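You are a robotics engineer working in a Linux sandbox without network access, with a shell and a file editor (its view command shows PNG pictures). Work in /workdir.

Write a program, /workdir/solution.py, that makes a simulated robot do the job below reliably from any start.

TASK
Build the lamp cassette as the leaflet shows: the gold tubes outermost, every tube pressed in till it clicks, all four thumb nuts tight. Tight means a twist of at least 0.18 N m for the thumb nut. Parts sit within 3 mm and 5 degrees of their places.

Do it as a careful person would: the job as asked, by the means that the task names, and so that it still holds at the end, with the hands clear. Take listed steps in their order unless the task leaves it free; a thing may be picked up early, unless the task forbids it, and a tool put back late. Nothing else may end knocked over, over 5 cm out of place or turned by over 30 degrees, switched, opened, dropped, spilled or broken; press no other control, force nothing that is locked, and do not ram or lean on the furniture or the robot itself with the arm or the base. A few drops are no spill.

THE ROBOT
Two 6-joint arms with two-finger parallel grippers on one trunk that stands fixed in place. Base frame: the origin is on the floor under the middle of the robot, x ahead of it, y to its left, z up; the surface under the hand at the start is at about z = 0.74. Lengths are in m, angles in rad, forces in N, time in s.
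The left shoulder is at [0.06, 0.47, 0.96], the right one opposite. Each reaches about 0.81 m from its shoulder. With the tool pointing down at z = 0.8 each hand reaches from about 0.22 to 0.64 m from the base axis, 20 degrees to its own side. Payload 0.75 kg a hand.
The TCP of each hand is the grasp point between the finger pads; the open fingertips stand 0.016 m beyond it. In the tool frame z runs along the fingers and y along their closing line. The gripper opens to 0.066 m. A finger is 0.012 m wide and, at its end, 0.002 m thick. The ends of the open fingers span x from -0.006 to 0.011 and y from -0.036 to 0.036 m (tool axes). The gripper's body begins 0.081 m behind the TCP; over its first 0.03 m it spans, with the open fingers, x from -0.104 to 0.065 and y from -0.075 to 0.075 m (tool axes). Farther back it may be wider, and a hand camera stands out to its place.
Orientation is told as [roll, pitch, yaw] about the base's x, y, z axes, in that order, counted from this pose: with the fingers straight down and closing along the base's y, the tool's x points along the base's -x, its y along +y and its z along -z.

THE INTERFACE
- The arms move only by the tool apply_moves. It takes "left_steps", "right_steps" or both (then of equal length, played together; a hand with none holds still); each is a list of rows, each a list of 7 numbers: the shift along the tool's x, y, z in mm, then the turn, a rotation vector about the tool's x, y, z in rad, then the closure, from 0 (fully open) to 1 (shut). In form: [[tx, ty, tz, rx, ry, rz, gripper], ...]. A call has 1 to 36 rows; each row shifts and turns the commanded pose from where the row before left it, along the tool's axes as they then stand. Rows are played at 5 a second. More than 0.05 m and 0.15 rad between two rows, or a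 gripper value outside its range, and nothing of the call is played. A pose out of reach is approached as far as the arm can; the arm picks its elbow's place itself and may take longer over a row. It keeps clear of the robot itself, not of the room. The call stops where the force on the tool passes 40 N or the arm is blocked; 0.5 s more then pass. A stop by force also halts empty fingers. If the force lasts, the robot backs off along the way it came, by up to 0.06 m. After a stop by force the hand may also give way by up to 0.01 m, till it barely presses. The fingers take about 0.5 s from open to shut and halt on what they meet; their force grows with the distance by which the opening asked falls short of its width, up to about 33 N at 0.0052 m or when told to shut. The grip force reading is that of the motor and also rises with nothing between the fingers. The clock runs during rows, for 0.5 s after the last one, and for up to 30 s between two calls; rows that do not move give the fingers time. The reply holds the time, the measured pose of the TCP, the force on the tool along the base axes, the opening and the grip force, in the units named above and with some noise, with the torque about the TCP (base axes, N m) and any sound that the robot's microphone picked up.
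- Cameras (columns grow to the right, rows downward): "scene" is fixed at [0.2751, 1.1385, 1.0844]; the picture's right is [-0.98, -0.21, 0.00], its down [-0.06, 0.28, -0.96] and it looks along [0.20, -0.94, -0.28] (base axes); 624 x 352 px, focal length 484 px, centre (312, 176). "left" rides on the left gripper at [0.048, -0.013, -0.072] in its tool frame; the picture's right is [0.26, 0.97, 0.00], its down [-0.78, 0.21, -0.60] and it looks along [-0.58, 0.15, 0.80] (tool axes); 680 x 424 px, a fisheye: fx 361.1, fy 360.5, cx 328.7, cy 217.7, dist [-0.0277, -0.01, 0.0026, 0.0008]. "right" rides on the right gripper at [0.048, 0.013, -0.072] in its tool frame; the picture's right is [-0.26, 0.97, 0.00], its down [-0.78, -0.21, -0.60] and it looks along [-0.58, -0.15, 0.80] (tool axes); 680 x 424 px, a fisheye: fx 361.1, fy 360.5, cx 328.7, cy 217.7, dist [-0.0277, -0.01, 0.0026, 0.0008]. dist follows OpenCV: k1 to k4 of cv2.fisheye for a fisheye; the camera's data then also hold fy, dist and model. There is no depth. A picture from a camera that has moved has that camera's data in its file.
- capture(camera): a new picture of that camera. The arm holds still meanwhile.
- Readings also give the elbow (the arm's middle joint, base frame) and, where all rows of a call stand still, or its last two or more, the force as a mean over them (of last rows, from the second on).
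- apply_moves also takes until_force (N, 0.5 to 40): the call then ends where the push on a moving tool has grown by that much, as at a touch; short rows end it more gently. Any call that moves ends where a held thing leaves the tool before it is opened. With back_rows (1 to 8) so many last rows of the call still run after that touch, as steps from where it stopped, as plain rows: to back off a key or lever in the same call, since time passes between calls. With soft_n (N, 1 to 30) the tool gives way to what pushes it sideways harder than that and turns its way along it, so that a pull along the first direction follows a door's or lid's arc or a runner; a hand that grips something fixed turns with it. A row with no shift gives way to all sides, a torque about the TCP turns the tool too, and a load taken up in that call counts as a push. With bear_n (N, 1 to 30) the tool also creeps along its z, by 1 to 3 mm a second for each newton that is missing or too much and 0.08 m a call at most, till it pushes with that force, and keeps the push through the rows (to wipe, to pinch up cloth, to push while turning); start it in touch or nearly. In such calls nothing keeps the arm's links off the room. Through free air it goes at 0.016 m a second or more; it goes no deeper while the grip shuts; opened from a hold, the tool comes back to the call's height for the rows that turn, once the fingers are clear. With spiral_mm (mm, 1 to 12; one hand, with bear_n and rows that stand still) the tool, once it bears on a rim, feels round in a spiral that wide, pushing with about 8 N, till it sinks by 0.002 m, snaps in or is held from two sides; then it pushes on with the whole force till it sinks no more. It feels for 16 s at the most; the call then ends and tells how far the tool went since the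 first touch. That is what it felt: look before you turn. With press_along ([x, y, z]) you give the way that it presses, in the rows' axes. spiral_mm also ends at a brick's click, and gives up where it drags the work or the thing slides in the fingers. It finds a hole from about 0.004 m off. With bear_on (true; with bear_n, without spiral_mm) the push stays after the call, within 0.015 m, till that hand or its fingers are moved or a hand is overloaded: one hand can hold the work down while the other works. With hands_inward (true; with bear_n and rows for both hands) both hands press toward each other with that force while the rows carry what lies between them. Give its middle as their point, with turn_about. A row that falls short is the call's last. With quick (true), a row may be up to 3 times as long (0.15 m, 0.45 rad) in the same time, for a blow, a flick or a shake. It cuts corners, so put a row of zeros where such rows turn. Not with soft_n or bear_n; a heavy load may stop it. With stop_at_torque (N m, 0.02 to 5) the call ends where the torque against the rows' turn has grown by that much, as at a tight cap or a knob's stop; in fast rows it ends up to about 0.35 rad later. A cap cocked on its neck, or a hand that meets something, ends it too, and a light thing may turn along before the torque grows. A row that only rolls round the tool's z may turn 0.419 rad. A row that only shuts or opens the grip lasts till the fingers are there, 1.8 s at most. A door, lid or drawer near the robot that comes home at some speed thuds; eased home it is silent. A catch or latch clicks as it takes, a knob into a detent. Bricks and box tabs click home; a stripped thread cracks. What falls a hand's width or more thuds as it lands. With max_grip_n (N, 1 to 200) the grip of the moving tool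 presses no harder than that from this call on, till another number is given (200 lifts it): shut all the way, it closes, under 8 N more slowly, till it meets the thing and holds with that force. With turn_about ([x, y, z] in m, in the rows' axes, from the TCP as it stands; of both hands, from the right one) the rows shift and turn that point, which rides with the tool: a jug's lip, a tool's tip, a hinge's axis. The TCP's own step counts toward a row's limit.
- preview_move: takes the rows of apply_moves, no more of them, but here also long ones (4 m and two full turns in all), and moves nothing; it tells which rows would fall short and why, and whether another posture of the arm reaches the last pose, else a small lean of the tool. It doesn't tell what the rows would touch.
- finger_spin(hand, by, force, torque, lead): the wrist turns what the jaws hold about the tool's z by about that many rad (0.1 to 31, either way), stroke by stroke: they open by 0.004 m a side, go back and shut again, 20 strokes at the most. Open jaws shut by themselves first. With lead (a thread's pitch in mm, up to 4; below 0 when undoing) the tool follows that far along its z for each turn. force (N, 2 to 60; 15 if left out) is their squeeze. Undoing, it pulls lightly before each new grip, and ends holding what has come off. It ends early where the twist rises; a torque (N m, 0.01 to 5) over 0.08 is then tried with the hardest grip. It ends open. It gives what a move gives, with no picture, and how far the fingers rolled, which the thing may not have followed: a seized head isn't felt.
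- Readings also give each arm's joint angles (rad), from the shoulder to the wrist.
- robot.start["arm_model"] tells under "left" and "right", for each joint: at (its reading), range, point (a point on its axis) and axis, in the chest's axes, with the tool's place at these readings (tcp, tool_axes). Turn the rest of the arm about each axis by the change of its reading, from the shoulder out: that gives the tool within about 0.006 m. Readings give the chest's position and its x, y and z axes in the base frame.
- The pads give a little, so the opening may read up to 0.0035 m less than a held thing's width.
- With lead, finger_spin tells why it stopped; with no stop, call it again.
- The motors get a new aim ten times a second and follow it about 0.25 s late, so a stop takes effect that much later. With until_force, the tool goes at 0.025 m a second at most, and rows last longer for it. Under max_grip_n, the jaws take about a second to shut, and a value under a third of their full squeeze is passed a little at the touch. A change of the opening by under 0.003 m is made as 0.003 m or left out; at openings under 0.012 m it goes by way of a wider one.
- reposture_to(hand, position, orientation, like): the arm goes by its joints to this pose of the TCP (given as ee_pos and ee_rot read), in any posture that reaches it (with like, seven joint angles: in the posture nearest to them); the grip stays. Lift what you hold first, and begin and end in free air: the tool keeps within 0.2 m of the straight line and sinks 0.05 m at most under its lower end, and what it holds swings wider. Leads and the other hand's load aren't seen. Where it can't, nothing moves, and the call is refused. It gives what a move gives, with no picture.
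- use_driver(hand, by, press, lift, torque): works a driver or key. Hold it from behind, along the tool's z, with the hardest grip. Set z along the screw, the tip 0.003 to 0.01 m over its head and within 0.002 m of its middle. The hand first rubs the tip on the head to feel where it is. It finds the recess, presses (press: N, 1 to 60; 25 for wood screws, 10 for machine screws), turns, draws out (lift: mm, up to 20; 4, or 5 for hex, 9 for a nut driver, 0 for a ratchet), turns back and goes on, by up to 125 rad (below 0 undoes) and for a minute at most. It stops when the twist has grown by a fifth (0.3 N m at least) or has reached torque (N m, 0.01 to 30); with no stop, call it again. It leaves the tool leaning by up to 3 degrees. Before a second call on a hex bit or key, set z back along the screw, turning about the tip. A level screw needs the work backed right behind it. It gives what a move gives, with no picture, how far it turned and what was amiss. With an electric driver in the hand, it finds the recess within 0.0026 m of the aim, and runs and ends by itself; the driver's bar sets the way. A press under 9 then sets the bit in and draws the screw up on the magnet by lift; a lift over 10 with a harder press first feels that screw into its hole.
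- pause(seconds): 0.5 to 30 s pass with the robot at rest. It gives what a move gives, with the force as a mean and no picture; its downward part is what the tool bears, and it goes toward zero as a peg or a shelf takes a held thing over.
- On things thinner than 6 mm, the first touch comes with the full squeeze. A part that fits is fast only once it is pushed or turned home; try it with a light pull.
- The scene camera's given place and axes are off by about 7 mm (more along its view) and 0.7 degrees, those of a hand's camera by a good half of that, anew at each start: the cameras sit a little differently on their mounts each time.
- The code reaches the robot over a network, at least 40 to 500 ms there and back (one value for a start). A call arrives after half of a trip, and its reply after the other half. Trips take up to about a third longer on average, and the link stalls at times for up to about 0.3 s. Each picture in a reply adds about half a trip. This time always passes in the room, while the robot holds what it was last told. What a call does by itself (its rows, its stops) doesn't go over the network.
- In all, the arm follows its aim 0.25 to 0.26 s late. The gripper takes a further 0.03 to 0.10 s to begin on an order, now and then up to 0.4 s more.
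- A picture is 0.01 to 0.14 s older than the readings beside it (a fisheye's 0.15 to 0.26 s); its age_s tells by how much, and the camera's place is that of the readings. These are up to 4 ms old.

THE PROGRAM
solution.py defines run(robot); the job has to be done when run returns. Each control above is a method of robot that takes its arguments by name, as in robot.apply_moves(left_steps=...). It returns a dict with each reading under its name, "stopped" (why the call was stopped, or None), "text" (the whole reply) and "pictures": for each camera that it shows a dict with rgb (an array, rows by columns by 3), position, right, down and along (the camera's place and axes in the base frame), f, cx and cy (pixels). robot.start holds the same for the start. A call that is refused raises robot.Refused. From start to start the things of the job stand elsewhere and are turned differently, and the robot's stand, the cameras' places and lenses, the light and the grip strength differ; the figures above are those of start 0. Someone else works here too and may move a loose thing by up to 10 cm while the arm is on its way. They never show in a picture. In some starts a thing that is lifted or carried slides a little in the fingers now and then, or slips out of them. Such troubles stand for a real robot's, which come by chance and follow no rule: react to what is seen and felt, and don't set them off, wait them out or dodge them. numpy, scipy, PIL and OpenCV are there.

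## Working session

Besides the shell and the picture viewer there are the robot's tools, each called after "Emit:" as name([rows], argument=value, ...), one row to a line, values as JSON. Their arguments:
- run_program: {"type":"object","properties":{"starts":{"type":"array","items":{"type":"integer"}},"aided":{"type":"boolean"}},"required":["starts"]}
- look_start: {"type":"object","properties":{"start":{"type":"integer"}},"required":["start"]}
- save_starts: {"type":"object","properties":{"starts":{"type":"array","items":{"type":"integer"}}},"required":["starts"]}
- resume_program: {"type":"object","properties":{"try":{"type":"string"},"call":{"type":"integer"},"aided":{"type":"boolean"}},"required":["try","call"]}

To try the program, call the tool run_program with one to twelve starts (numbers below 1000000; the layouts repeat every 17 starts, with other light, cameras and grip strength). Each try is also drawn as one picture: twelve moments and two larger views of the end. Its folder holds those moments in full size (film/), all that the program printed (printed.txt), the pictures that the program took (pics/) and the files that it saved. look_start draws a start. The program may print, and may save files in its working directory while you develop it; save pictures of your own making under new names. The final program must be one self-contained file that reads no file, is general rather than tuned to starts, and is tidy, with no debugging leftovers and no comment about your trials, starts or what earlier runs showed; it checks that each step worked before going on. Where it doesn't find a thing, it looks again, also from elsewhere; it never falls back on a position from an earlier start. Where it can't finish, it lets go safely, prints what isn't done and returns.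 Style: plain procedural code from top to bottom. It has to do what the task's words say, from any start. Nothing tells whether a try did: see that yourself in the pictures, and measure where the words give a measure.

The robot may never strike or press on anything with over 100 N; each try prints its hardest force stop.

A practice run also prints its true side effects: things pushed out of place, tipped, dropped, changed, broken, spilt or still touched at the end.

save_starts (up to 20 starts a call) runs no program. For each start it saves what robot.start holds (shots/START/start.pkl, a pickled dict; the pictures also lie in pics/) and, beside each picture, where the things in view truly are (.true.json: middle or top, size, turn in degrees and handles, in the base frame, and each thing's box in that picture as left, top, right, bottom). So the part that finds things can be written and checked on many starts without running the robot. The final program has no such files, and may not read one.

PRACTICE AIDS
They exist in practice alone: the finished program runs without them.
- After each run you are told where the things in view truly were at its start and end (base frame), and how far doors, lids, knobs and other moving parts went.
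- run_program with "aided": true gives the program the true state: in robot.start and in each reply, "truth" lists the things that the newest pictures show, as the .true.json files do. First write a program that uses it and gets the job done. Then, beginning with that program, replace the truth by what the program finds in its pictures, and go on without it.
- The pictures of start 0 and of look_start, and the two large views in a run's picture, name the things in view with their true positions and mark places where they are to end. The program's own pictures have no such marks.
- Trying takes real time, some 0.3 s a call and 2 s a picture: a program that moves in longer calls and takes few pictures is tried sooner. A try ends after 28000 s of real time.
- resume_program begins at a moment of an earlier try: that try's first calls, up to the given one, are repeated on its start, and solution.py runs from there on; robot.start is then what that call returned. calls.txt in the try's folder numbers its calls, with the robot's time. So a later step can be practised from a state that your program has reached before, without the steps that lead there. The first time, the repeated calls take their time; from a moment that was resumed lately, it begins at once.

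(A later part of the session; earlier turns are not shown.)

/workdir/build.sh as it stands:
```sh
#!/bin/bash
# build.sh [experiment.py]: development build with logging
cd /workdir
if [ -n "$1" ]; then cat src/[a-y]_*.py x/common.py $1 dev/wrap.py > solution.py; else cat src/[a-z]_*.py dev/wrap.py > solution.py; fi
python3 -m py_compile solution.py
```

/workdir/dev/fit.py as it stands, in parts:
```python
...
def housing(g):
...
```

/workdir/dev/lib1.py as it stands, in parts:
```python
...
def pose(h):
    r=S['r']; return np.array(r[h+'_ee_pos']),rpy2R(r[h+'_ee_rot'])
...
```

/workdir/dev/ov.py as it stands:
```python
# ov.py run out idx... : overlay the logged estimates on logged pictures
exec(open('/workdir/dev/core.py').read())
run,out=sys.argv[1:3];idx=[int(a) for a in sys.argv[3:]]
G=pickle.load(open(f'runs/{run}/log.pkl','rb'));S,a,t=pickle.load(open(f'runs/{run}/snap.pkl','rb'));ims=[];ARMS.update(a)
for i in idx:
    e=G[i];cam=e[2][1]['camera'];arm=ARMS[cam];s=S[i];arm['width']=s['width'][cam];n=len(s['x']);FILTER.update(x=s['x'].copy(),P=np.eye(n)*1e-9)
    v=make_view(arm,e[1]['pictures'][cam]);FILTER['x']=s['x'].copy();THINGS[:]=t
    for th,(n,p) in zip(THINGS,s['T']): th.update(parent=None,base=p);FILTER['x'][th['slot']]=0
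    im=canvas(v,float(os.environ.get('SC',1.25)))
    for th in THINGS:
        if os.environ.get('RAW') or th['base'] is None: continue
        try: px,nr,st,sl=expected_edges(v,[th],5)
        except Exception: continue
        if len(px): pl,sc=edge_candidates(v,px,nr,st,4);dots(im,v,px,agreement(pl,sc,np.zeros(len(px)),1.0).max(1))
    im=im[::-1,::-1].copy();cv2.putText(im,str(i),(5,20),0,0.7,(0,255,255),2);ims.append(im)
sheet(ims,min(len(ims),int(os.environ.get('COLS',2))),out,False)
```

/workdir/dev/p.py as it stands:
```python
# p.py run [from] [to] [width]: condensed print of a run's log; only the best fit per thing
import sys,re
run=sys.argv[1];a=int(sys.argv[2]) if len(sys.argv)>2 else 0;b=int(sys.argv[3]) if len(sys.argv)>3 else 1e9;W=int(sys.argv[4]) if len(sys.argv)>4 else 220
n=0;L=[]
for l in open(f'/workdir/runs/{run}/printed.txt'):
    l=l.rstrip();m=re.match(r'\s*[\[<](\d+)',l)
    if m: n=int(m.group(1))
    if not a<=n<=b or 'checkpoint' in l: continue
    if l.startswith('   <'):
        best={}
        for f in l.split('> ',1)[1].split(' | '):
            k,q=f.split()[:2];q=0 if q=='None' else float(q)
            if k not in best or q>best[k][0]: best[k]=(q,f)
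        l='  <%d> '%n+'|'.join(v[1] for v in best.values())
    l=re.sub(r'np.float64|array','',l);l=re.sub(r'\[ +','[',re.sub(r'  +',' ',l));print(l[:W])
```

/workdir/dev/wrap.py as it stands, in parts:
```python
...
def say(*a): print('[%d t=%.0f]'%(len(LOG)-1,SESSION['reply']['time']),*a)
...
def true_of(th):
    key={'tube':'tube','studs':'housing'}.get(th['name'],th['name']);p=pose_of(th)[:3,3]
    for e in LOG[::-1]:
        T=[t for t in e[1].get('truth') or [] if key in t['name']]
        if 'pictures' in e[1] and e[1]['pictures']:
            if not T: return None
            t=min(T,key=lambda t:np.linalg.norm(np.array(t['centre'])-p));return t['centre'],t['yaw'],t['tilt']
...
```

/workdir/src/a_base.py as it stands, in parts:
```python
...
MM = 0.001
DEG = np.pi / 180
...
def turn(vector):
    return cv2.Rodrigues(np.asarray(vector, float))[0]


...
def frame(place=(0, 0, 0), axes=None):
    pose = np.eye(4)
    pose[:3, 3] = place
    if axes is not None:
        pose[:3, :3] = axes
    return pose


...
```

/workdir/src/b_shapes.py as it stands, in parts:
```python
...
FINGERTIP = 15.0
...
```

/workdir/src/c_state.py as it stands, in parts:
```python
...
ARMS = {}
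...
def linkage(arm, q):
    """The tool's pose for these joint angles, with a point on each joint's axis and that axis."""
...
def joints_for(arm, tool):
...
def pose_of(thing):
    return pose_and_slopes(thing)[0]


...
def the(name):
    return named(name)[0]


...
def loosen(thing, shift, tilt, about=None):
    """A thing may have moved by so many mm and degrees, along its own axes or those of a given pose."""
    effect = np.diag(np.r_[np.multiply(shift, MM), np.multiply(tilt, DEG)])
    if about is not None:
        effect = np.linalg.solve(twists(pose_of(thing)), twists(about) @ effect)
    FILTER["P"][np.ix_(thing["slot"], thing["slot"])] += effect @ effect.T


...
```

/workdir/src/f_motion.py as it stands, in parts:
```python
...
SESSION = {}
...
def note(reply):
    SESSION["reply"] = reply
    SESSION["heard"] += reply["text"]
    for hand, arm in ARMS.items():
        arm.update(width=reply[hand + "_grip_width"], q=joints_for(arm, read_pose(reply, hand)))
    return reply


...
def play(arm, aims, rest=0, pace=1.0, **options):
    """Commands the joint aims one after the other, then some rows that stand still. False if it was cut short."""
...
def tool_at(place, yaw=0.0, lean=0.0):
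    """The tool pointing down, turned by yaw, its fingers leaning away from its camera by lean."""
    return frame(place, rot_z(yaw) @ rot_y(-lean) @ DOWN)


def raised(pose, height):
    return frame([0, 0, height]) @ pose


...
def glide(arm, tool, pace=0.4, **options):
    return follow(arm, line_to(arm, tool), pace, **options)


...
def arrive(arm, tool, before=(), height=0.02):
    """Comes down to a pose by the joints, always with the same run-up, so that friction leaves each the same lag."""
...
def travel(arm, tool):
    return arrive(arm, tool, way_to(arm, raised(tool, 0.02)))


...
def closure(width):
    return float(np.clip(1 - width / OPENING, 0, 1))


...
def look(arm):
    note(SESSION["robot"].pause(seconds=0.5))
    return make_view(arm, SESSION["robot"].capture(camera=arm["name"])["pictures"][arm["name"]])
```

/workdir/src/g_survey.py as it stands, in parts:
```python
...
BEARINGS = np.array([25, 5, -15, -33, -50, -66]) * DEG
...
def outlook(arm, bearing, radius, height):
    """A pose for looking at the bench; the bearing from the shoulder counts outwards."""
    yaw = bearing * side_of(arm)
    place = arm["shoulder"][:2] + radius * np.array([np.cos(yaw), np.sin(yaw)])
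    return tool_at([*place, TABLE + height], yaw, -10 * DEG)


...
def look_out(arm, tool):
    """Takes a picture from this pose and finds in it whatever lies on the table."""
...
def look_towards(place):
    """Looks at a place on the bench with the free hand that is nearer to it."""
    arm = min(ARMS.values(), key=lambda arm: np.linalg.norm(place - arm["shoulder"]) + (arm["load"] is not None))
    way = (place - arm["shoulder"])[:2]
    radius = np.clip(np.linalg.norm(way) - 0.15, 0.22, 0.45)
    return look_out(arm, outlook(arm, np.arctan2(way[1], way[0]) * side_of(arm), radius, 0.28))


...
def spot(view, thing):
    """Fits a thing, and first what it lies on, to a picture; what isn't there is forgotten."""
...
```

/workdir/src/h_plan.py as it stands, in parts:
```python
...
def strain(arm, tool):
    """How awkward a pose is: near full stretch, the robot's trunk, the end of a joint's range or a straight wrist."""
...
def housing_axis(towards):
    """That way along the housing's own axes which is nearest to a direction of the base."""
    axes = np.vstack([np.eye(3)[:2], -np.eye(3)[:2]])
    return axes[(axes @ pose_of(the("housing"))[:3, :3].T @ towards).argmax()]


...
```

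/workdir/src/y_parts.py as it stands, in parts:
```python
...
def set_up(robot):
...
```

```bash
cd /workdir && python3 dev/p.py 037_start29 0 330 190 | cut -c1-190 | head -120
```

```text
 <0> finger 0.98 [0. 0. 0.]
[0 t=0] ===== survey []
 <4> guard2 0.14 [-18.9 -8.7 18.3]|cover3 0.98 [5.6 -0. -12.8]|cover5 0.18 [-2.1 12.7 2.3]|nut7 1.00 [0.9 1.1 -1.6]|nut8 1.00 [0.4 0.2 -0.7]|nut9 0.99 [0.4 -0.3 3.5]
 <7> cover3 1.00 [2.1 -6.7 -1. ]|nut7 0.99 [0.3 -2.4 -0.3]|nut8 0.97 [1. -2.9 0. ]|cradle1 0.82 [0. 1.1 2. ]|cover5 0.05 [3.3 11. -0.9]|nut10 1.00 [1.9 0.9 -0.7]
 <10> cradle1 0.81 [3.6 -3.1 2. ]|nut7 0.98 [0.2 1.6 -0.1]|nut8 1.00 [0.4 -0.6 -0.2]|nut9 0.95 [-1.3 -1.6 -1.4]|nut10 0.99 [-1.3 -0.8 -0.4]|guard2 0.23 [-0.3 13.5 3. ]
 <13> cradle1 0.87 [-0.5 -0.7 -0.8]|cover3 1.00 [0.4 -0.2 0.5]|nut7 0.99 [0.1 -0.4 0. ]|nut8 1.00 [-0. -0.3 0.2]|nut9 0.86 [0.7 -0.3 -0.7]|nut10 1.00 [0.2 -0.1 -0. ]|housing0 0.95 [6.3 -4.9 
 <16> housing0 0.96 [-2.1 0.4 -0.4]|cradle1 0.78 [2.7 2.8 0.4]|guard2 0.95 [-2. -0.7 -0.4]|cover3 0.99 [0.2 -0.4 0.1]|nut7 1.00 [0.1 -0.6 -0.2]|nut8 1.00 [0.2 -0.2 -0.1]|nut9 0.86 [0.3 -0.2 
 <19> cradle1 0.79 [-0.6 0.7 -1.2]|guard2 0.95 [0.5 -0.1 0.6]|cover3 0.96 [0.3 -0.3 0.1]|nut8 0.99 [0.2 -0.3 -0.1]|nut10 0.98 [0. -0.1 -0. ]|cover5 0.21 [12. -8.6 8.4]
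 <23> cover5 0.79 [0.1 23.7 -8.7]
 <29> cover5 1.00 [-1.6 1.1 -1.6]
 <32> guard2 0.78 [17. -13.8 1.9]|cover5 1.00 [-1.1 0.2 0.8]
 <35> housing0 0.75 [-0.2 -1.4 -2.5]|guard2 0.74 [-1.9 0.5 0.6]|cover5 1.00 [-0.5 -0.2 0.6]
 <38> housing0 0.79 [0.9 -0.7 -0.2]|guard2 0.84 [6.3 2.2 11.1]|nut7 None [0. 0. 0.]|nut8 None [0. 0. 0.]|nut10 None [0. 0. 0.]
[38 t=53] ===== bring_housing_near []
 <43> housing0 0.80 [0.2 -0.6 -3.8]
 <52> housing0 0.87 [6.3 6.7 -0.4]
 <60> housing0 0.93 [1.4 -2.6 1.1]|cradle1 0.82 [-0.1 -0.9 -0.2]|guard2 0.92 [-2.1 1.5 -0.9]|cover3 0.99 [-0.2 0.3 -0.1]|nut7 0.97 [-0.3 0.4 0.2]|nut8 0.97 [-0.2 0.2 0. ]|nut9 0.86 [5.6 -2.6
[60 t=90] shove [0. 0.12 0. ] -> (([400.51, 159.93]), (104.30731534175709)) true ([0.406, 0.159, 0.771], -75.0, 0)
[60 t=90] ===== sort_tubes []
 <63> cradle1 0.89 [2.2 1.3 1.4]|cover3 1.00 [-0.5 -0. 0.1]|nut7 0.99 [-0.5 0.2 0.3]|nut8 0.96 [-0.4 -0. 0.1]|nut10 0.96 [-0.3 0. -0. ]
[63 t=94] sort_tubes ['ruby', 'gold', 'ruby', 'ruby', 'gold', 'ruby']
[63 t=94] ===== install ['ruby', 'housing0']
[63 t=94] plan_part cost 0.1 left ruby16 lean -0 width 11 shift None
 <67> finger 0.97 [-0. 0. 0.]|cradle1 0.97 [-4.1 -4.7 -0.1]|ruby16 0.94 [-0.1 -0.2 0. ]
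 <71> finger 1.00 [0. -0. 0.]|cradle1 0.95 [0.2 0.4 0.1]|ruby16 0.77 [-0.1 0. 0. ]
 <77> ruby16 0.92 [-1. -0. -3.4]
[77 t=110] take ruby16 True width 10.6 in hand [-0.48 -0.04 -0.67 0.02 -0.05 0.09]
 <81> ruby16 0.65 [-2.3 -0. -1.4]|housing0 0.69 [-2.4 -0.1 -1.6]
[81 t=115] inspect_seat True err [1.53 1.78 46.75 0.1 -1.79 -0.02]
 <85> ruby16 0.93 [2.8 -0. -3.2]|housing0 0.73 [-0.5 0.1 0.3]
[85 t=119] inspect_seat True err [4.37 1.88 31.44 0.11 -0.63 0.09]
 <89> ruby16 0.97 [1.4 -0.1 -1.3]|housing0 0.79 [-0.2 -0.3 -0.1]
[89 t=122] inspect_seat True err [1.94 0.57 11.72 0.25 -0.97 -0.2 ]
 <93> ruby16 0.95 [1.9 -0.1 -3.4]|housing0 0.80 [0.2 0. -0.2]
[93 t=125] inspect_seat True err [2.69 -0.28 15.29 -0.08 0.74 0.29]
[97 t=129] sink from err [1.4 -1.13 7.28 0.23 -0.18 -0.15] dz [-0.1 -0.1] dxy [0.1 0.1] to err [1.37 -1.2 7.16 0.22 -0.07 -0.16]
 [99 t=131 reposture_to] heard: snap
[101 t=132] sink from err [1.43 -0.85 7.41 -0.07 -0.19 -0.02] dz [-0.1 -0.1] dxy [0.1 0.1] to err [1.31 -0.92 7.31 -0.08 -0.19 0.09]
[105 t=136] sink from err [4.69 1.22 6.54 0.64 -0.94 0.53] dz [-0.4 -0.4] dxy [0.3 0.7] to err [3.97 1.37 6.08 0.62 -0.65 0.63]
[111 t=141] sink from err [4.57 2.56 4.8 0.52 -0.65 0.5 ] dz [-2.9 -3. -3. -3.1] dxy [1.3 1.3 1.3] to err [3.15 2.55 1.71 0.5 -0.23 0.64]
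 <113> ruby16 0.90 [2. -0.1 -4.7]|housing0 0.75 [1.9 -2.2 1. ]
[113 t=142] inspect_seat True err [2.88 1.03 7. 0.46 -3.3 0.34]
 [115 t=145 apply_moves] heard: pop
[121 t=150] sink from err [0.1 -1.09 7.31 0.13 0.16 0.03] dz [-4.7 -4.8 -4.9 -4.9 -5. ] dxy [1.5 1.5 1.5] to err [-0.39 0.23 2.32 0.38 0.13 -0.02]
 <123> ruby16 0.92 [0.4 0.1 -2.5]|housing0 0.76 [1.6 -1.9 -0.4]
[123 t=151] inspect_seat True err [-1.71 -0.95 4.23 0.05 -1.76 -0.57]
[128 t=157] sink from err [-2.26 -1.34 4.62 -0.13 0.43 -0.29] dz [-0. -0.1] dxy [0. 0.1] to err [-2.27 -1.4 4.49 -0.03 0.56 -0.14]
[136 t=164] forget ruby16
[136 t=164] inspect_seat False
[136 t=164] place ruby16 False False
 <139> housing0 0.91 [1. 5.1 -0.8]|cradle1 0.88 [-5.8 -0.6 -1.7]|guard2 0.94 [-3.7 2.8 -2.2]|cover3 0.99 [-0.5 0.2 -0. ]|nut7 0.97 [-0.1 0.1 -0. ]|nut8 0.97 [-0.1 -0. -0. ]|nut9 0.83 [5.4 2.
 <142> cover3 0.99 [-1. 3.6 0.5]|nut7 1.00 [-0.4 0.5 0.1]|nut8 0.99 [-0.3 -0.1 0.2]|nut9 0.97 [-0.1 0.1 -0.1]
 <145> cradle1 0.91 [-0.5 0.1 -0.5]|cover3 1.00 [0.1 -0.7 0.5]|nut7 1.00 [0.3 0.1 -0.2]|nut8 0.97 [0.1 0.1 -0.1]|nut9 1.00 [-0.1 0. -0.1]|nut10 1.00 [-0. 0. -0.]|ruby16 None [0. 0. 0.]
 <148> housing0 0.91 [-0.6 -0.7 0.8]|cradle1 0.89 [-0.3 0.1 -0.9]|nut7 1.00 [0.1 -0. -0. ]|nut8 0.99 [0.1 0. -0. ]|nut10 0.99 [0. -0. -0.]|ruby16 None [0. 0. 0.]
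 <151> housing0 0.94 [-0.2 -1.1 -0.5]|cradle1 0.88 [-0.1 0.1 -0.7]|guard2 0.90 [-0.3 0.3 -0.1]|cover3 1.00 [-0. -0.1 0.2]|nut7 1.00 [0. -0.1 0. ]|nut8 1.00 [0. -0. -0.]|nut9 0.86 [0. -0. 0.1
 <154> housing0 0.92 [-0.8 -0.6 -0.6]|cradle1 0.87 [-0. -0. -0.]|guard2 0.92 [0. -0.1 -0.2]|cover3 0.99 [0.1 -0. -0.1]|cover5 0.96 [0.4 0.1 0.4]|nut7 1.00 [0. -0. -0.]|nut8 1.00 [0. -0. -0.]
 <157> housing0 0.90 [-0.6 -0.2 -0.9]|cradle1 0.87 [-0.3 0.1 -0. ]|guard2 0.95 [0. -0.1 -0.1]|cover3 0.97 [0. -0. -0.]|cover5 0.96 [0.2 -0.1 0.3]|nut8 0.99 [0. -0. -0.]|nut10 0.96 [0. -0. 0.
 <161> cover5 0.99 [-0.6 6. -3. ]
 <164> guard2 0.53 [-9.5 -6.1 -3.8]
 <167> cover5 1.00 [0.2 -2.4 -0. ]
 <170> guard2 0.80 [0.8 -0.5 0. ]|cover5 1.00 [0.2 -0.3 -0.3]
 <173> housing0 0.79 [0.2 -1. 2.6]|cradle1 0.84 [-0.2 0.2 0.4]|guard2 0.77 [-2. 10.6 0.4]|cover5 1.00 [-0. 0.1 0.1]
 <176> housing0 0.73 [1.1 -0. 0.8]|guard2 0.87 [-0.6 -0.2 0.2]|cover5 0.99 [-0.1 0.2 0.1]|nut7 None [0. 0. 0.]|nut8 None [0. 0. 0.]|nut10 None [0. 0. 0.]
 <180> cradle1 0.85 [-0.9 4.1 1.2]|cover3 1.00 [-0.3 -1.6 2.1]|nut7 1.00 [-0.1 0.2 -0.1]|nut9 0.98 [-0.2 0. -0.3]|nut10 1.00 [0. -0. -0.1]
 <183> cradle1 0.93 [0.4 -0.8 -0.6]|cover3 1.00 [0. -0.1 0.3]|nut7 0.96 [-0.1 0. -0. ]|nut8 0.98 [-0. 0. -0.]|nut10 1.00 [0. 0. -0.]
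 <186> housing0 0.93 [0.2 -1.1 -0.4]|cradle1 0.93 [-0.6 -0.1 -0.6]|cover3 1.00 [-0. 0. -0.1]|nut7 1.00 [-0.1 0. 0.1]|nut8 0.99 [-0. -0. 0.]|nut9 0.96 [-0. 0. -0.1]|nut10 0.96 [-0. -0. -0.]
 <189> housing0 0.92 [-0.2 -0.8 -0.2]|cradle1 0.87 [-0.2 -0. -0.2]|cover3 1.00 [0.2 0. -0.2]|nut7 1.00 [-0. 0. -0.]|nut8 0.98 [-0. -0. 0.]|nut9 0.81 [-0. -0. 0.1]|nut10 0.98 [-0. -0. -0.]
 <192> housing0 0.84 [-1.2 -0.3 0. ]|cradle1 0.87 [0.2 0. -0.4]|guard2 0.96 [0.2 -0.1 -0.4]|cover3 0.99 [0.1 -0.1 -0.2]|cover5 0.98 [0.1 0. 0.1]|nut10 0.99 [0. 0. -0.]|ruby16 1.00 [0.8 -1.6 
[192 t=240] plan_part cost 0.1 left ruby14 lean -0 width 11 shift None
 <196> finger 0.95 [0. 0. 0.]|cradle1 0.91 [-1.9 -4.1 0. ]|ruby14 0.95 [-0.6 -0.1 0. ]
 <200> finger 0.99 [0. 0. 0.]|cradle1 0.92 [0.2 0.8 0.3]|ruby14 0.79 [-0.2 -0. -0. ]
 <206> ruby14 0.89 [-1.7 -0. -4.6]
[206 t=256] take ruby14 True width 10.6 in hand [-1.44 -0.01 -4.55 0.08 1.98 -0.08]
 <210> ruby14 0.77 [-0. 0. -0.2]|housing0 0.69 [-0.9 0.5 -2.4]
[210 t=263] inspect_seat True err [1.2 0.98 46.16 -0.26 -0.14 0.36]
 <214> ruby14 0.95 [2.5 -0. -3.1]|housing0 0.75 [-0.4 -0.3 -0.3]
[214 t=266] inspect_seat True err [2.73 0.48 32.37 0.24 -0.35 -0.15]
 [216 t=268 reposture_to] heard: snap
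[222 t=274] settle False miss 3.37
[222 t=274] place ruby14 False (([-1.75, -1.06, 18.57, -0.4 , 0.51]), ([0.447, 0.181, 0.796], -73.0, 11))
 <226> ruby14 0.73 [-0.3 0. 0. ]|housing0 0.71 [-0.5 0.3 -0.2]
[226 t=277] inspect_seat True err [0.95 0.72 49.01 0.04 -0.85 -0.16]
 <230> ruby14 0.82 [1.4 -0.1 -2. ]|housing0 0.76 [0.5 -0.4 -0.1]
[230 t=281] inspect_seat True err [1.09 -0.03 31.83 0.11 0.28 0.18]
[238 t=289] settle True miss 2.82
 <240> ruby14 0.88 [-0.3 -0.1 -4.6]|housing0 0.84 [-0.3 0.2 -0.3]
[240 t=290] inspect_seat True err [-1.09 -0.26 21.96 -0.19 -0.43 0.53]
[248 t=298] settle False miss 4.97
[248 t=298] place ruby14 False (([-2.48, -0.56, 22.46, -0.42, 0.68]), ([0.449, 0.177, 0.786], -73.0, 24))
 <252> ruby14 0.85 [-0.3 -0.1 -0.3]|housing0 0.73 [-0.6 -0. 0.1]
[252 t=302] inspect_seat True err [0.34 1.23 49.53 -0.05 -0.62 -0.36]
 <256> ruby14 0.80 [1.6 -0.1 -1.7]|housing0 0.77 [0.9 -0.6 -0.2]
[256 t=305] inspect_seat True err [1.33 0.09 32.52 0.05 -0.5 0.28]
[264 t=313] settle False miss 5.25
[264 t=313] place ruby14 False (([-2.29, -1.19, 23.21, -0.33, 0.69]), ([0.448, 0.179, 0.796], -73.0, 24))
 <268> ruby14 0.84 [-0.7 -0.1 -0.4]|housing0 0.73 [-1. 0.3 -0.1]
[268 t=316] inspect_seat True err [1.64 0.82 48.68 0.14 -0.69 -0.32]
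 <272> ruby14 0.88 [-0.5 -0.2 1. ]|housing0 0.81 [1.3 -0. -0.4]
[272 t=320] inspect_seat True err [-1.02 0.63 30.73 0.13 0.6 0.38]
[280 t=328] settle False miss 5.38
[280 t=328] place ruby14 False (([-3.06, -0.52, 22.73, -0.23, 0.84]), ([0.448, 0.177, 0.795], -72.0, 24))
 <284> ruby14 0.84 [0.5 -0.1 -0.7]|housing0 0.73 [-1.1 -0.3 0. ]
[284 t=331] inspect_seat True err [2.34 0.32 49.41 -0.01 -0.31 0.2 ]
 <288> ruby14 0.78 [1.1 -0.1 -0.7]|housing0 0.81 [0.9 -0.2 -0.1]
[288 t=334] inspect_seat True err [0.85 0.73 32.29 0.03 -0.21 0.33]
[296 t=343] settle False miss 5.69
[296 t=343] place ruby14 False (([-2.65, -0.88, 24.12, -0.28, 0.77]), ([0.448, 0.177, 0.796], -73.0, 24))
[301 t=355] sink from dz [-0.1 -0.2] dxy [0.1 0.1] to
 <305> ruby14 0.87 [-2.9 -5. 0.8]
[305 t=359] plan_part cost 0.1 left ruby13 lean -0 width 11 shift None
 <309> finger 0.99 [0. -0. 0.]|cradle1 0.96 [0.1 -1. 1.7]|ruby13 0.98 [-0.5 -0. 0. ]
 <313> finger 1.00 [0. 0. 0.]|cradle1 0.91 [-0.1 0.6 0.4]|ruby13 0.84 [-0.1 0. -0. ]
 <319> ruby13 0.88 [-1.9 -0. -3.5]
[319 t=378] take ruby13 True width 10.6 in hand [-2.04 -0.03 -2.93 0.07 1.82 0.02]
 <323> ruby13 0.83 [-0.8 0.1 0.2]|housing0 0.73 [0.8 -0.4 -2.5]
[323 t=384] inspect_seat True err [-0.62 -0.01 46.26 0.12 0.19 0.16]
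 <327> ruby13 0.87 [1.6 -0. -1.8]|housing0 0.73 [-0.2 -0.1 0.1]
[327 t=387] inspect_seat True err [2.04 0.6 32.76 -0.03 -0.1 0.11]
```

```bash
cd /workdir && python3 dev/ov.py 037_start29 v/a.png 77 81 85 93 113 123; grep -E "^   <(77|81|85|89|93|113|123)>" runs/037_start29/printed.txt | cut -c1-200
```

```text
   <77> ruby16 0.89 [-0.6 -0.  -0.6] | ruby16 0.92 [-1.  -0.  -3.4]
   <81> ruby16 0.60 [-0.3 -0.  -0.2] | ruby16 0.65 [-2.3 -0.  -1.4] | housing0 0.69 [-2.4 -0.1 -1.6]
   <85> ruby16 0.92 [ 2.  -0.  -1.8] | ruby16 0.93 [ 2.8 -0.  -3.2] | housing0 0.73 [-0.5  0.1  0.3]
   <89> ruby16 0.97 [ 1.4 -0.1 -1.3] | ruby16 0.94 [ 3.  -0.1 -3.5] | housing0 0.79 [-0.2 -0.3 -0.1]
   <93> ruby16 0.68 [-0.1 -0.   0.1] | ruby16 0.95 [ 1.9 -0.1 -3.4] | housing0 0.80 [ 0.2  0.  -0.2]
   <113> ruby16 0.81 [-0.7 -0.   0.5] | ruby16 0.90 [ 2.  -0.1 -4.7] | housing0 0.75 [ 1.9 -2.2  1. ]
   <123> ruby16 0.92 [ 0.4  0.1 -2.5] | ruby16 0.89 [ 1.4  0.1 -6.1] | housing0 0.76 [ 1.6 -1.9 -0.4]
```

View /workdir/v/a.png

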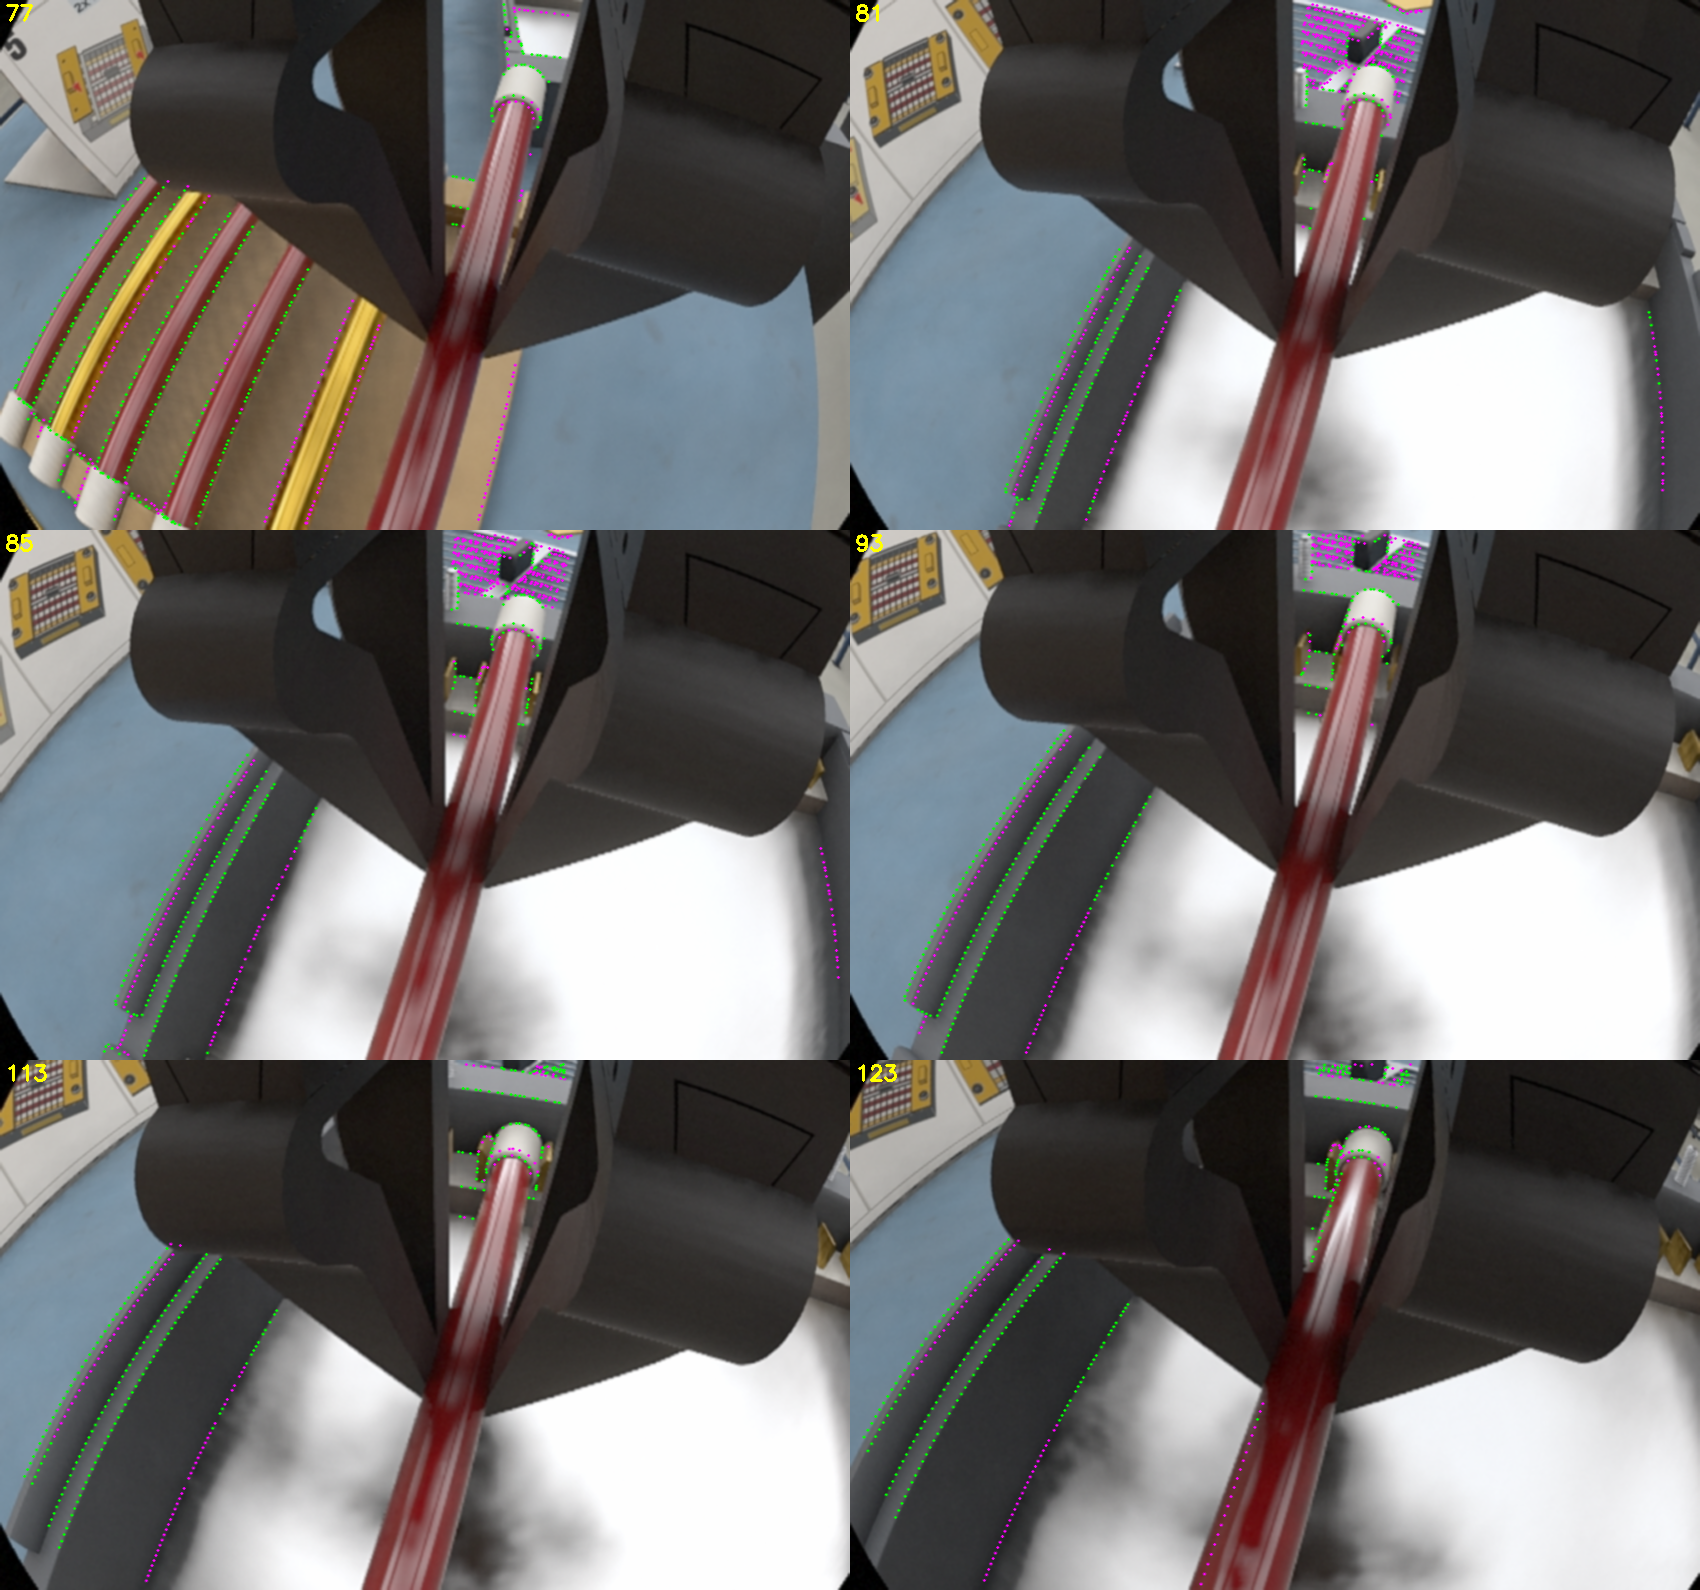

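```bash
cd /workdir && cat > x/push.py <<'E'
bring_housing_near=sort_tubes=install=tighten_nut=plan_part=plan_twist=lambda *a:None
def run(robot):
    set_up(robot);arm=ARMS['left'];housing=the('housing')
    for b in BEARINGS[2:]: look_out(arm,outlook(arm,b,0.24,0.34))
    for mode in ('level','up','soft','bear','tips'):
        way=housing_axis([0,-1,0]);yaw=np.arctan2(way[1],way[0])
        start=-way*(np.abs(way)@housing['shape']['high']+21*MM)+[0,0,(24+FINGERTIP)*MM]
        hand=min((tool_at(start,yaw+f) for f in (0,np.pi)),key=lambda h:strain(arm,pose_of(housing)@h))
        if mode=='tips': hand=frame(start+way*3*MM,turn(np.cross(way,[0,0,1])*20*DEG))@frame(axes=hand[:3,:3])
        arm['grip']=closure(0.063);travel(arm,raised(pose_of(housing)@hand,0.05));spot(look(arm),housing);pose=pose_of(housing);ahead=pose[:3,:3]@way
        arrive(arm,pose@hand);p0=pose_of(arm)[:3,3];glide(arm,pose@frame(way*8*MM)@hand,0.15);say('=====',mode,true_of(housing))
        def rep(t):
            r=SESSION['reply'];d=(pose_of(arm)[:3,3]-p0)/MM;c=(linkage(arm,arm['aim'])[0]-linkage(arm,arm['q'])[0])[:3,3]/MM
            print(t,'along %.1f x %.1f z %.1f'%(d@ahead,d[0],d[2]),'cmd-q',c,'F',r['left_ft_force'],'dq',(arm['aim']-arm['q'])*1e3)
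            return d@ahead
        rep('touch');base=linkage(arm,arm['aim'])[0]
        if mode in('level','up','tips'):
            for k in range(1,16):
                t=frame(ahead*4*MM*k+[0,0,(mode=='up')*min(k*3,21)*MM])@base
                ok=play(arm,[joints_for(arm,t)],2,0.15)
                if rep(k)>26 or not ok: break
        else:
            loc=base[:3,:3].T@ahead
            for k in range(3):
                if mode=='soft': r=note(robot.apply_moves(left_steps=[list(np.r_[loc*2.5,0,0,0,arm['grip']])]*8,soft_n=2))
                else: r=note(robot.apply_moves(left_steps=[[0,0,0,0,0,0,arm['grip']]]*10,bear_n=10+5*k,press_along=loc.tolist()))
                if rep(k)>26 or r['stopped']: break
            arm['aim']=arm['q']
        glide(arm,frame(ahead*-8*MM)@pose_of(arm));loosen(housing,(10,10,0),(0,0,2));look_towards(pose_of(housing)[:3,3]);say(true_of(housing))
E
./build.sh x/push.py
```

```text
(no output)
```

Emit:
run_program(starts=[26], aided=true)

```text
start 26: the program ran to its end; ended at 157 s after 106 calls; force stops 3, the hardest at 40 N; side effects: none; picture: runs/038_start26/film.png
truly, at the start (base frame, m): cassette housing middle [0.512, 0.107, 0.771], turned 1.0 degrees; wire guard middle [0.465, -0.167, 0.753], turned -116.0 degrees; end cover middle [0.576, 0.582, 0.75], turned 105.0 degrees; end cover middle [0.539, -0.397, 0.75], turned -51.0 degrees; gold quartz tube middle [0.455, 0.354, 0.761], turned -89.0 degrees; ruby quartz tube middle [0.421, 0.353, 0.761], turned -89.0 degrees; ruby quartz tube middle [0.489, 0.355, 0.761], turned -89.0 degrees; ruby quartz tube middle [0.591, 0.357, 0.761], turned -89.0 degrees; ruby quartz tube middle [0.523, 0.355, 0.761], turned -89.0 degrees; gold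 quartz tube middle [0.557, 0.356, 0.761], turned -89.0 degrees; thumb nut middle [0.379, 0.487, 0.749], turned 92.0 degrees; thumb nut middle [0.326, 0.373, 0.749], turned -147.0 degrees; thumb nut middle [0.332, 0.28, 0.749], turned 50.0 degrees; thumb nut middle [0.321, 0.161, 0.749], turned 135.0 degrees; lamp cradle middle [0.508, 0.355, 0.749], turned -89.0 degrees
truly, at the end (base frame, m): cassette housing middle [0.518, 0.039, 0.771], turned 1.0 degrees; wire guard middle [0.465, -0.185, 0.753], turned -108.0 degrees; end cover middle [0.576, 0.582, 0.75], turned 105.0 degrees; end cover middle [0.539, -0.397, 0.75], turned -51.0 degrees; gold quartz tube middle [0.455, 0.354, 0.761], turned -89.0 degrees; ruby quartz tube middle [0.421, 0.353, 0.761], turned -89.0 degrees; ruby quartz tube middle [0.489, 0.355, 0.761], turned -89.0 degrees; ruby quartz tube middle [0.591, 0.357, 0.761], turned -89.0 degrees; ruby quartz tube middle [0.523, 0.355, 0.761], turned -89.0 degrees; gold quartz tube middle [0.557, 0.356, 0.761], turned -89.0 degrees; thumb nut middle [0.379, 0.487, 0.749], turned 92.0 degrees; thumb nut middle [0.326, 0.373, 0.749], turned -147.0 degrees; thumb nut middle [0.332, 0.28, 0.749], turned 50.0 degrees; thumb nut middle [0.321, 0.161, 0.749], turned 135.0 degrees; lamp cradle middle [0.508, 0.355, 0.749], turned -89.0 degrees; cassette leaflet middle [0.779, 0.061, 0.873], turned -97.0 degrees
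e stop); the commanded pose is now the measured one
2 along 5.4 x 9.6 z 0.8 cmd-q [-7.24 -4.99  3.48] F [1.2, -0.7, -0.2] dq [ -4.57 -42.75  72.72 -32.14 -65.73  13.79]
[82 t=123] ([0.515, 0.062, 0.771], 1.0, 0)
   <82> housing0 0.85 [-1.2  3.   0.1] | cradle1 0.89 [ 1.   4.6 -0.2] | cover3 0.98 [-0.1  0.2  0.2] | nut10 1.00 [-0.   0.1 -0.1] | cover5 0.12 [-3.2  6.  -3.4] | cover5 0.11 [-0.9  8.5 -8.8]
   <86> housing0 0.83 [-3.2 -1.4 -1.2]
[89 t=133] ===== tips ([0.515, 0.062, 0.771], 1.0, 0)
touch along 5.6 x -1.8 z -3.1 cmd-q [ 3.61 -4.86  6.83] F [-14.6, 8.2, 4.3] dq [ -4.18  -5.2  -13.72  -3.78   1.97  -1.62]
1 along 5.8 x -0.6 z -4.1 cmd-q [ 2.56 -8.66  7.83] F [-15.9, 11.6, 3.9] dq [ -9.95  -4.68 -17.35  -8.95   3.61  -4.44]
2 along 5.7 x 0.7 z -5.2 cmd-q [  1.3  -12.66   8.93] F [-14.8, 12.9, 3.3] dq [-16.28  -5.62 -18.13 -15.34   1.57  -6.54]
3 along 6.1 x 1.7 z -6.3 cmd-q [  0.35 -16.26  10.03] F [-15.3, 15.4, 4.4] dq [-22.56  -5.88 -21.15 -16.95   1.61 -12.34]
4 along 6.3 x 2.3 z -6.5 cmd-q [ -0.11 -19.96  10.24] F [-19.8, 21.0, 6.4] dq [-28.04  -5.41 -20.73 -24.29  -7.04 -10.43]
5 along 6.2 x 3.8 z -7.1 cmd-q [ -1.56 -23.96  10.84] F [-23.7, 24.8, 7.9] dq [-35.05  -6.37 -19.71 -29.02 -12.44 -12.93]
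6 along 6.5 x 5.9 z -7.6 cmd-q [ -3.52 -27.66  11.34] F [-22.0, 27.3, 8.5] dq [-41.34  -6.28 -20.77 -33.52 -11.92 -19.02]
7 along 8.9 x 7.5 z -7.7 cmd-q [ -5.07 -29.26  11.44] F [-21.9, 27.6, 6.6] dq [-44.99  -6.92 -19.81 -33.19 -11.72 -25.45]
8 along 13.1 x 9.1 z -7.8 cmd-q [ -6.63 -28.96  11.44] F [-16.4, 25.9, 7.3] dq [-44.98  -9.13 -15.29 -34.61 -10.91 -25.77]
9 along 16.5 x 9.6 z -7.7 cmd-q [ -7.08 -29.56  11.35] F [-19.4, 26.5, 6.5] dq [-46.24  -8.74 -15.56 -33.97 -11.71 -27.4 ]
10 along 19.2 x 10.3 z -7.6 cmd-q [ -7.74 -30.76  11.15] F [-15.6, 26.5, 6.8] dq [-47.99  -6.98 -18.   -35.03 -10.3  -28.62]
11 along 23.8 x 10.9 z -7.6 cmd-q [ -8.29 -30.16  11.15] F [-17.2, 28.0, 7.0] dq [-46.88  -7.82 -16.2  -35.79  -9.57 -24.97]
12 along 25.8 x 11.2 z -7.3 cmd-q [ -8.54 -32.06  10.85] F [-20.9, 29.5, 7.6] dq [-50.17  -4.57 -21.45 -34.09  -9.01 -29.82]
13 along 29.1 x 11.8 z -7.6 cmd-q [ -9.1  -32.76  11.05] F [-21.9, 29.5, 8.0] dq [-51.64  -4.75 -21.76 -33.2   -9.31 -31.99]
[106 t=157] ([0.518, 0.039, 0.771], 1.0, 0)
   <106> housing0 0.91 [-19.3 -10.6  -3.1] | cradle1 0.90 [ 2.   2.2 -1.1] | cover3 0.98 [-0.   0.1  0.1] | nut10 0.99 [-0.1 -0.1 -0.1] | cover5 0.33 [10.8 -8.3 10.3] | cover5 0.28 [11.3 -4.5 11. ]
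calls 107 pictures 15 real 182 cpu 10
```

```bash
cd /workdir && grep -v "^   <" runs/038_start26/printed.txt | cut -c1-210
```

```text
[20 t=32] ===== level ([0.512, 0.107, 0.771], 1.0, 0)
touch along 4.6 x -0.8 z -3.3 cmd-q [ 2.87 -6.69  6.97] F [-14.8, 10.6, 2.1] dq [ -7.36  -5.93 -15.1   -4.98   4.16  -4.3 ]
1 along 4.7 x 0.2 z -2.9 cmd-q [  1.89 -10.59   6.67] F [-17.0, 12.9, 5.0] dq [-13.06  -5.33 -14.8  -10.85  -2.02  -6.82]
2 along 4.6 x 1.2 z -2.9 cmd-q [  0.92 -14.59   6.67] F [-19.4, 17.1, 6.6] dq [-19.39  -4.02 -17.18 -15.05  -4.4  -10.96]
3 along 4.8 x 2.4 z -2.5 cmd-q [ -0.16 -18.39   6.37] F [-18.7, 19.5, 7.2] dq [-25.74  -2.33 -19.19 -18.18  -7.06 -14.72]
4 along 4.8 x 3.5 z -2.6 cmd-q [ -1.24 -22.39   6.47] F [-19.8, 21.7, 7.3] dq [-32.07  -1.32 -21.42 -22.26  -9.32 -20.01]
5 along 4.8 x 4.8 z -1.9 cmd-q [ -2.52 -26.29   5.87] F [-21.7, 26.7, 9.7] dq [-37.27   0.85 -23.25 -29.57 -12.41 -21.52]
6 along 5.0 x 6.3 z -1.8 cmd-q [ -3.99 -30.09   5.77] F [-23.2, 29.0, 10.9] dq [-43.51   1.01 -23.07 -33.57 -16.26 -24.88]
   [27 t=40 apply_moves] stopped in row 3 (left hand): the force on the tool passed its limit at 40 N (the readings are from after the stop); the commanded pose is now the measured one
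7 along 5.1 x 8.2 z -0.9 cmd-q [0. 0. 0.] F [1.7, -1.2, 0.0] dq [0. 0. 0. 0. 0. 0.]
[31 t=47] ([0.512, 0.106, 0.771], 1.0, 0)
[38 t=57] ===== up ([0.512, 0.106, 0.771], 1.0, 0)
touch along 4.4 x -1.5 z -2.1 cmd-q [ 3.82 -6.83  5.82] F [-16.0, 11.0, 4.1] dq [ -6.49  -1.9  -18.4   -5.72   1.86  -2.16]
1 along 4.9 x -0.5 z -1.1 cmd-q [  2.95 -10.33   7.92] F [-16.7, 14.6, 3.5] dq [-11.57  -6.47 -17.26 -10.89  -0.85  -4.6 ]
2 along 5.7 x 0.4 z 1.2 cmd-q [  2.07 -13.43   8.63] F [-15.7, 13.7, 2.7] dq [-17.09  -7.19 -18.32 -12.37  -2.42  -8.48]
3 along 6.4 x 0.8 z 3.3 cmd-q [  1.7  -16.73   9.63] F [-17.9, 17.5, 0.7] dq [-21.43  -7.61 -21.06 -16.9   -4.08 -10.64]
4 along 6.7 x 1.5 z 4.3 cmd-q [  1.02 -20.33  11.63] F [-16.4, 18.5, 0.2] dq [-27.07 -10.34 -23.13 -19.69  -4.51 -15.09]
5 along 7.7 x 1.7 z 6.0 cmd-q [  0.95 -23.33  13.03] F [-17.0, 20.1, 0.4] dq [-30.49  -9.45 -29.98 -24.21  -1.18 -16.45]
6 along 8.0 x 2.9 z 6.6 cmd-q [ -0.23 -26.93  15.53] F [-20.8, 24.2, 0.3] dq [-35.54 -16.46 -25.45 -29.73  -7.7  -17.07]
7 along 11.2 x 4.0 z 10.0 cmd-q [ -1.31 -27.73  15.13] F [-20.8, 24.7, 1.2] dq [-37.53 -16.04 -24.46 -29.69  -8.43 -19.41]
8 along 12.3 x 4.7 z 10.8 cmd-q [ -1.88 -30.63  14.33] F [-19.3, 25.3, 2.8] dq [-41.76 -10.66 -31.77 -32.3   -5.95 -24.54]
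9 along 17.6 x 6.7 z 11.5 cmd-q [ -3.86 -29.23  13.53] F [-21.5, 26.3, 1.9] dq [-40.06 -13.59 -22.87 -34.72  -7.81 -24.9 ]
10 along 20.5 x 7.2 z 12.1 cmd-q [ -4.33 -30.33  12.93] F [-20.0, 26.4, 3.1] dq [-41.83 -11.8  -23.93 -35.2   -9.24 -26.67]
11 along 24.1 x 8.0 z 12.2 cmd-q [ -5.11 -30.63  12.83] F [-15.0, 24.1, 4.2] dq [-42.15 -11.89 -23.25 -36.85  -8.84 -28.44]
12 along 26.8 x 8.0 z 12.3 cmd-q [ -5.08 -31.93  12.73] F [-17.6, 27.8, 2.9] dq [-43.32  -7.99 -30.37 -38.63  -4.71 -24.99]
[54 t=79] ([0.514, 0.09, 0.771], 1.0, 0)
[61 t=89] ===== soft ([0.514, 0.09, 0.771], 1.0, 0)
touch along 4.6 x -2.1 z -2.6 cmd-q [ 3.24 -6.34  6.12] F [-17.2, 10.9, 3.2] dq [ -7.78  -1.55 -20.12   0.75   6.96  -4.95]
0 along 5.1 x 3.8 z -1.2 cmd-q [-2.56 -5.74  4.92] F [-22.8, 26.4, 7.9] dq [ -4.97 -26.9   35.36 -21.84 -40.25  10.69]
1 along 13.5 x 6.3 z 2.6 cmd-q [-4.96  2.76  1.22] F [-14.6, 28.3, 7.1] dq [ 10.41 -42.47  80.27 -32.66 -71.82  29.2 ]
2 along 33.6 x 6.7 z 5.8 cmd-q [-5.26 23.16 -2.08] F [-17.0, 30.2, 5.0] dq [  43.52  -71.54  149.98  -34.6  -108.79   58.91]
   [66 t=99 apply_moves] stopped in row 5 (left hand): the force on the tool passed its limit at 40 N (the readings are from after the stop); the commanded pose is now the measured one
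[68 t=100] ([0.515, 0.062, 0.771], 1.0, 0)
[75 t=109] ===== bear ([0.515, 0.062, 0.771], 1.0, 0)
touch along 4.5 x -1.1 z -1.9 cmd-q [ 3.36 -5.79  5.88] F [-16.2, 12.1, 2.6] dq [ -4.83  -1.1  -19.46  -3.2    4.47  -0.87]
0 along 5.2 x 4.0 z -1.1 cmd-q [-1.74 -5.09  5.28] F [-22.5, 22.1, 7.1] dq [ -2.98 -24.49  29.67 -21.14 -34.13  11.64]
1 along 5.5 x 7.3 z 0.0 cmd-q [-4.94 -4.79  4.18] F [-24.3, 27.2, 10.4] dq [ -2.8  -34.6   53.9  -29.79 -51.14  13.66]
   [78 t=116 apply_moves] stopped in row 5 (left hand): the force on the tool passed its limit at 40 N (the readings are from after the stop); the commanded pose is now the measured one
2 along 5.4 x 9.6 z 0.8 cmd-q [-7.24 -4.99  3.48] F [1.2, -0.7, -0.2] dq [ -4.57 -42.75  72.72 -32.14 -65.73  13.79]
[82 t=123] ([0.515, 0.062, 0.771], 1.0, 0)
[89 t=133] ===== tips ([0.515, 0.062, 0.771], 1.0, 0)
touch along 5.6 x -1.8 z -3.1 cmd-q [ 3.61 -4.86  6.83] F [-14.6, 8.2, 4.3] dq [ -4.18  -5.2  -13.72  -3.78   1.97  -1.62]
1 along 5.8 x -0.6 z -4.1 cmd-q [ 2.56 -8.66  7.83] F [-15.9, 11.6, 3.9] dq [ -9.95  -4.68 -17.35  -8.95   3.61  -4.44]
2 along 5.7 x 0.7 z -5.2 cmd-q [  1.3  -12.66   8.93] F [-14.8, 12.9, 3.3] dq [-16.28  -5.62 -18.13 -15.34   1.57  -6.54]
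3 along 6.1 x 1.7 z -6.3 cmd-q [  0.35 -16.26  10.03] F [-15.3, 15.4, 4.4] dq [-22.56  -5.88 -21.15 -16.95   1.61 -12.34]
4 along 6.3 x 2.3 z -6.5 cmd-q [ -0.11 -19.96  10.24] F [-19.8, 21.0, 6.4] dq [-28.04  -5.41 -20.73 -24.29  -7.04 -10.43]
5 along 6.2 x 3.8 z -7.1 cmd-q [ -1.56 -23.96  10.84] F [-23.7, 24.8, 7.9] dq [-35.05  -6.37 -19.71 -29.02 -12.44 -12.93]
6 along 6.5 x 5.9 z -7.6 cmd-q [ -3.52 -27.66  11.34] F [-22.0, 27.3, 8.5] dq [-41.34  -6.28 -20.77 -33.52 -11.92 -19.02]
7 along 8.9 x 7.5 z -7.7 cmd-q [ -5.07 -29.26  11.44] F [-21.9, 27.6, 6.6] dq [-44.99  -6.92 -19.81 -33.19 -11.72 -25.45]
8 along 13.1 x 9.1 z -7.8 cmd-q [ -6.63 -28.96  11.44] F [-16.4, 25.9, 7.3] dq [-44.98  -9.13 -15.29 -34.61 -10.91 -25.77]
9 along 16.5 x 9.6 z -7.7 cmd-q [ -7.08 -29.56  11.35] F [-19.4, 26.5, 6.5] dq [-46.24  -8.74 -15.56 -33.97 -11.71 -27.4 ]
10 along 19.2 x 10.3 z -7.6 cmd-q [ -7.74 -30.76  11.15] F [-15.6, 26.5, 6.8] dq [-47.99  -6.98 -18.   -35.03 -10.3  -28.62]
11 along 23.8 x 10.9 z -7.6 cmd-q [ -8.29 -30.16  11.15] F [-17.2, 28.0, 7.0] dq [-46.88  -7.82 -16.2  -35.79  -9.57 -24.97]
12 along 25.8 x 11.2 z -7.3 cmd-q [ -8.54 -32.06  10.85] F [-20.9, 29.5, 7.6] dq [-50.17  -4.57 -21.45 -34.09  -9.01 -29.82]
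13 along 29.1 x 11.8 z -7.6 cmd-q [ -9.1  -32.76  11.05] F [-21.9, 29.5, 8.0] dq [-51.64  -4.75 -21.76 -33.2   -9.31 -31.99]
[106 t=157] ([0.518, 0.039, 0.771], 1.0, 0)
calls 107 pictures 15 real 182 cpu 10
```

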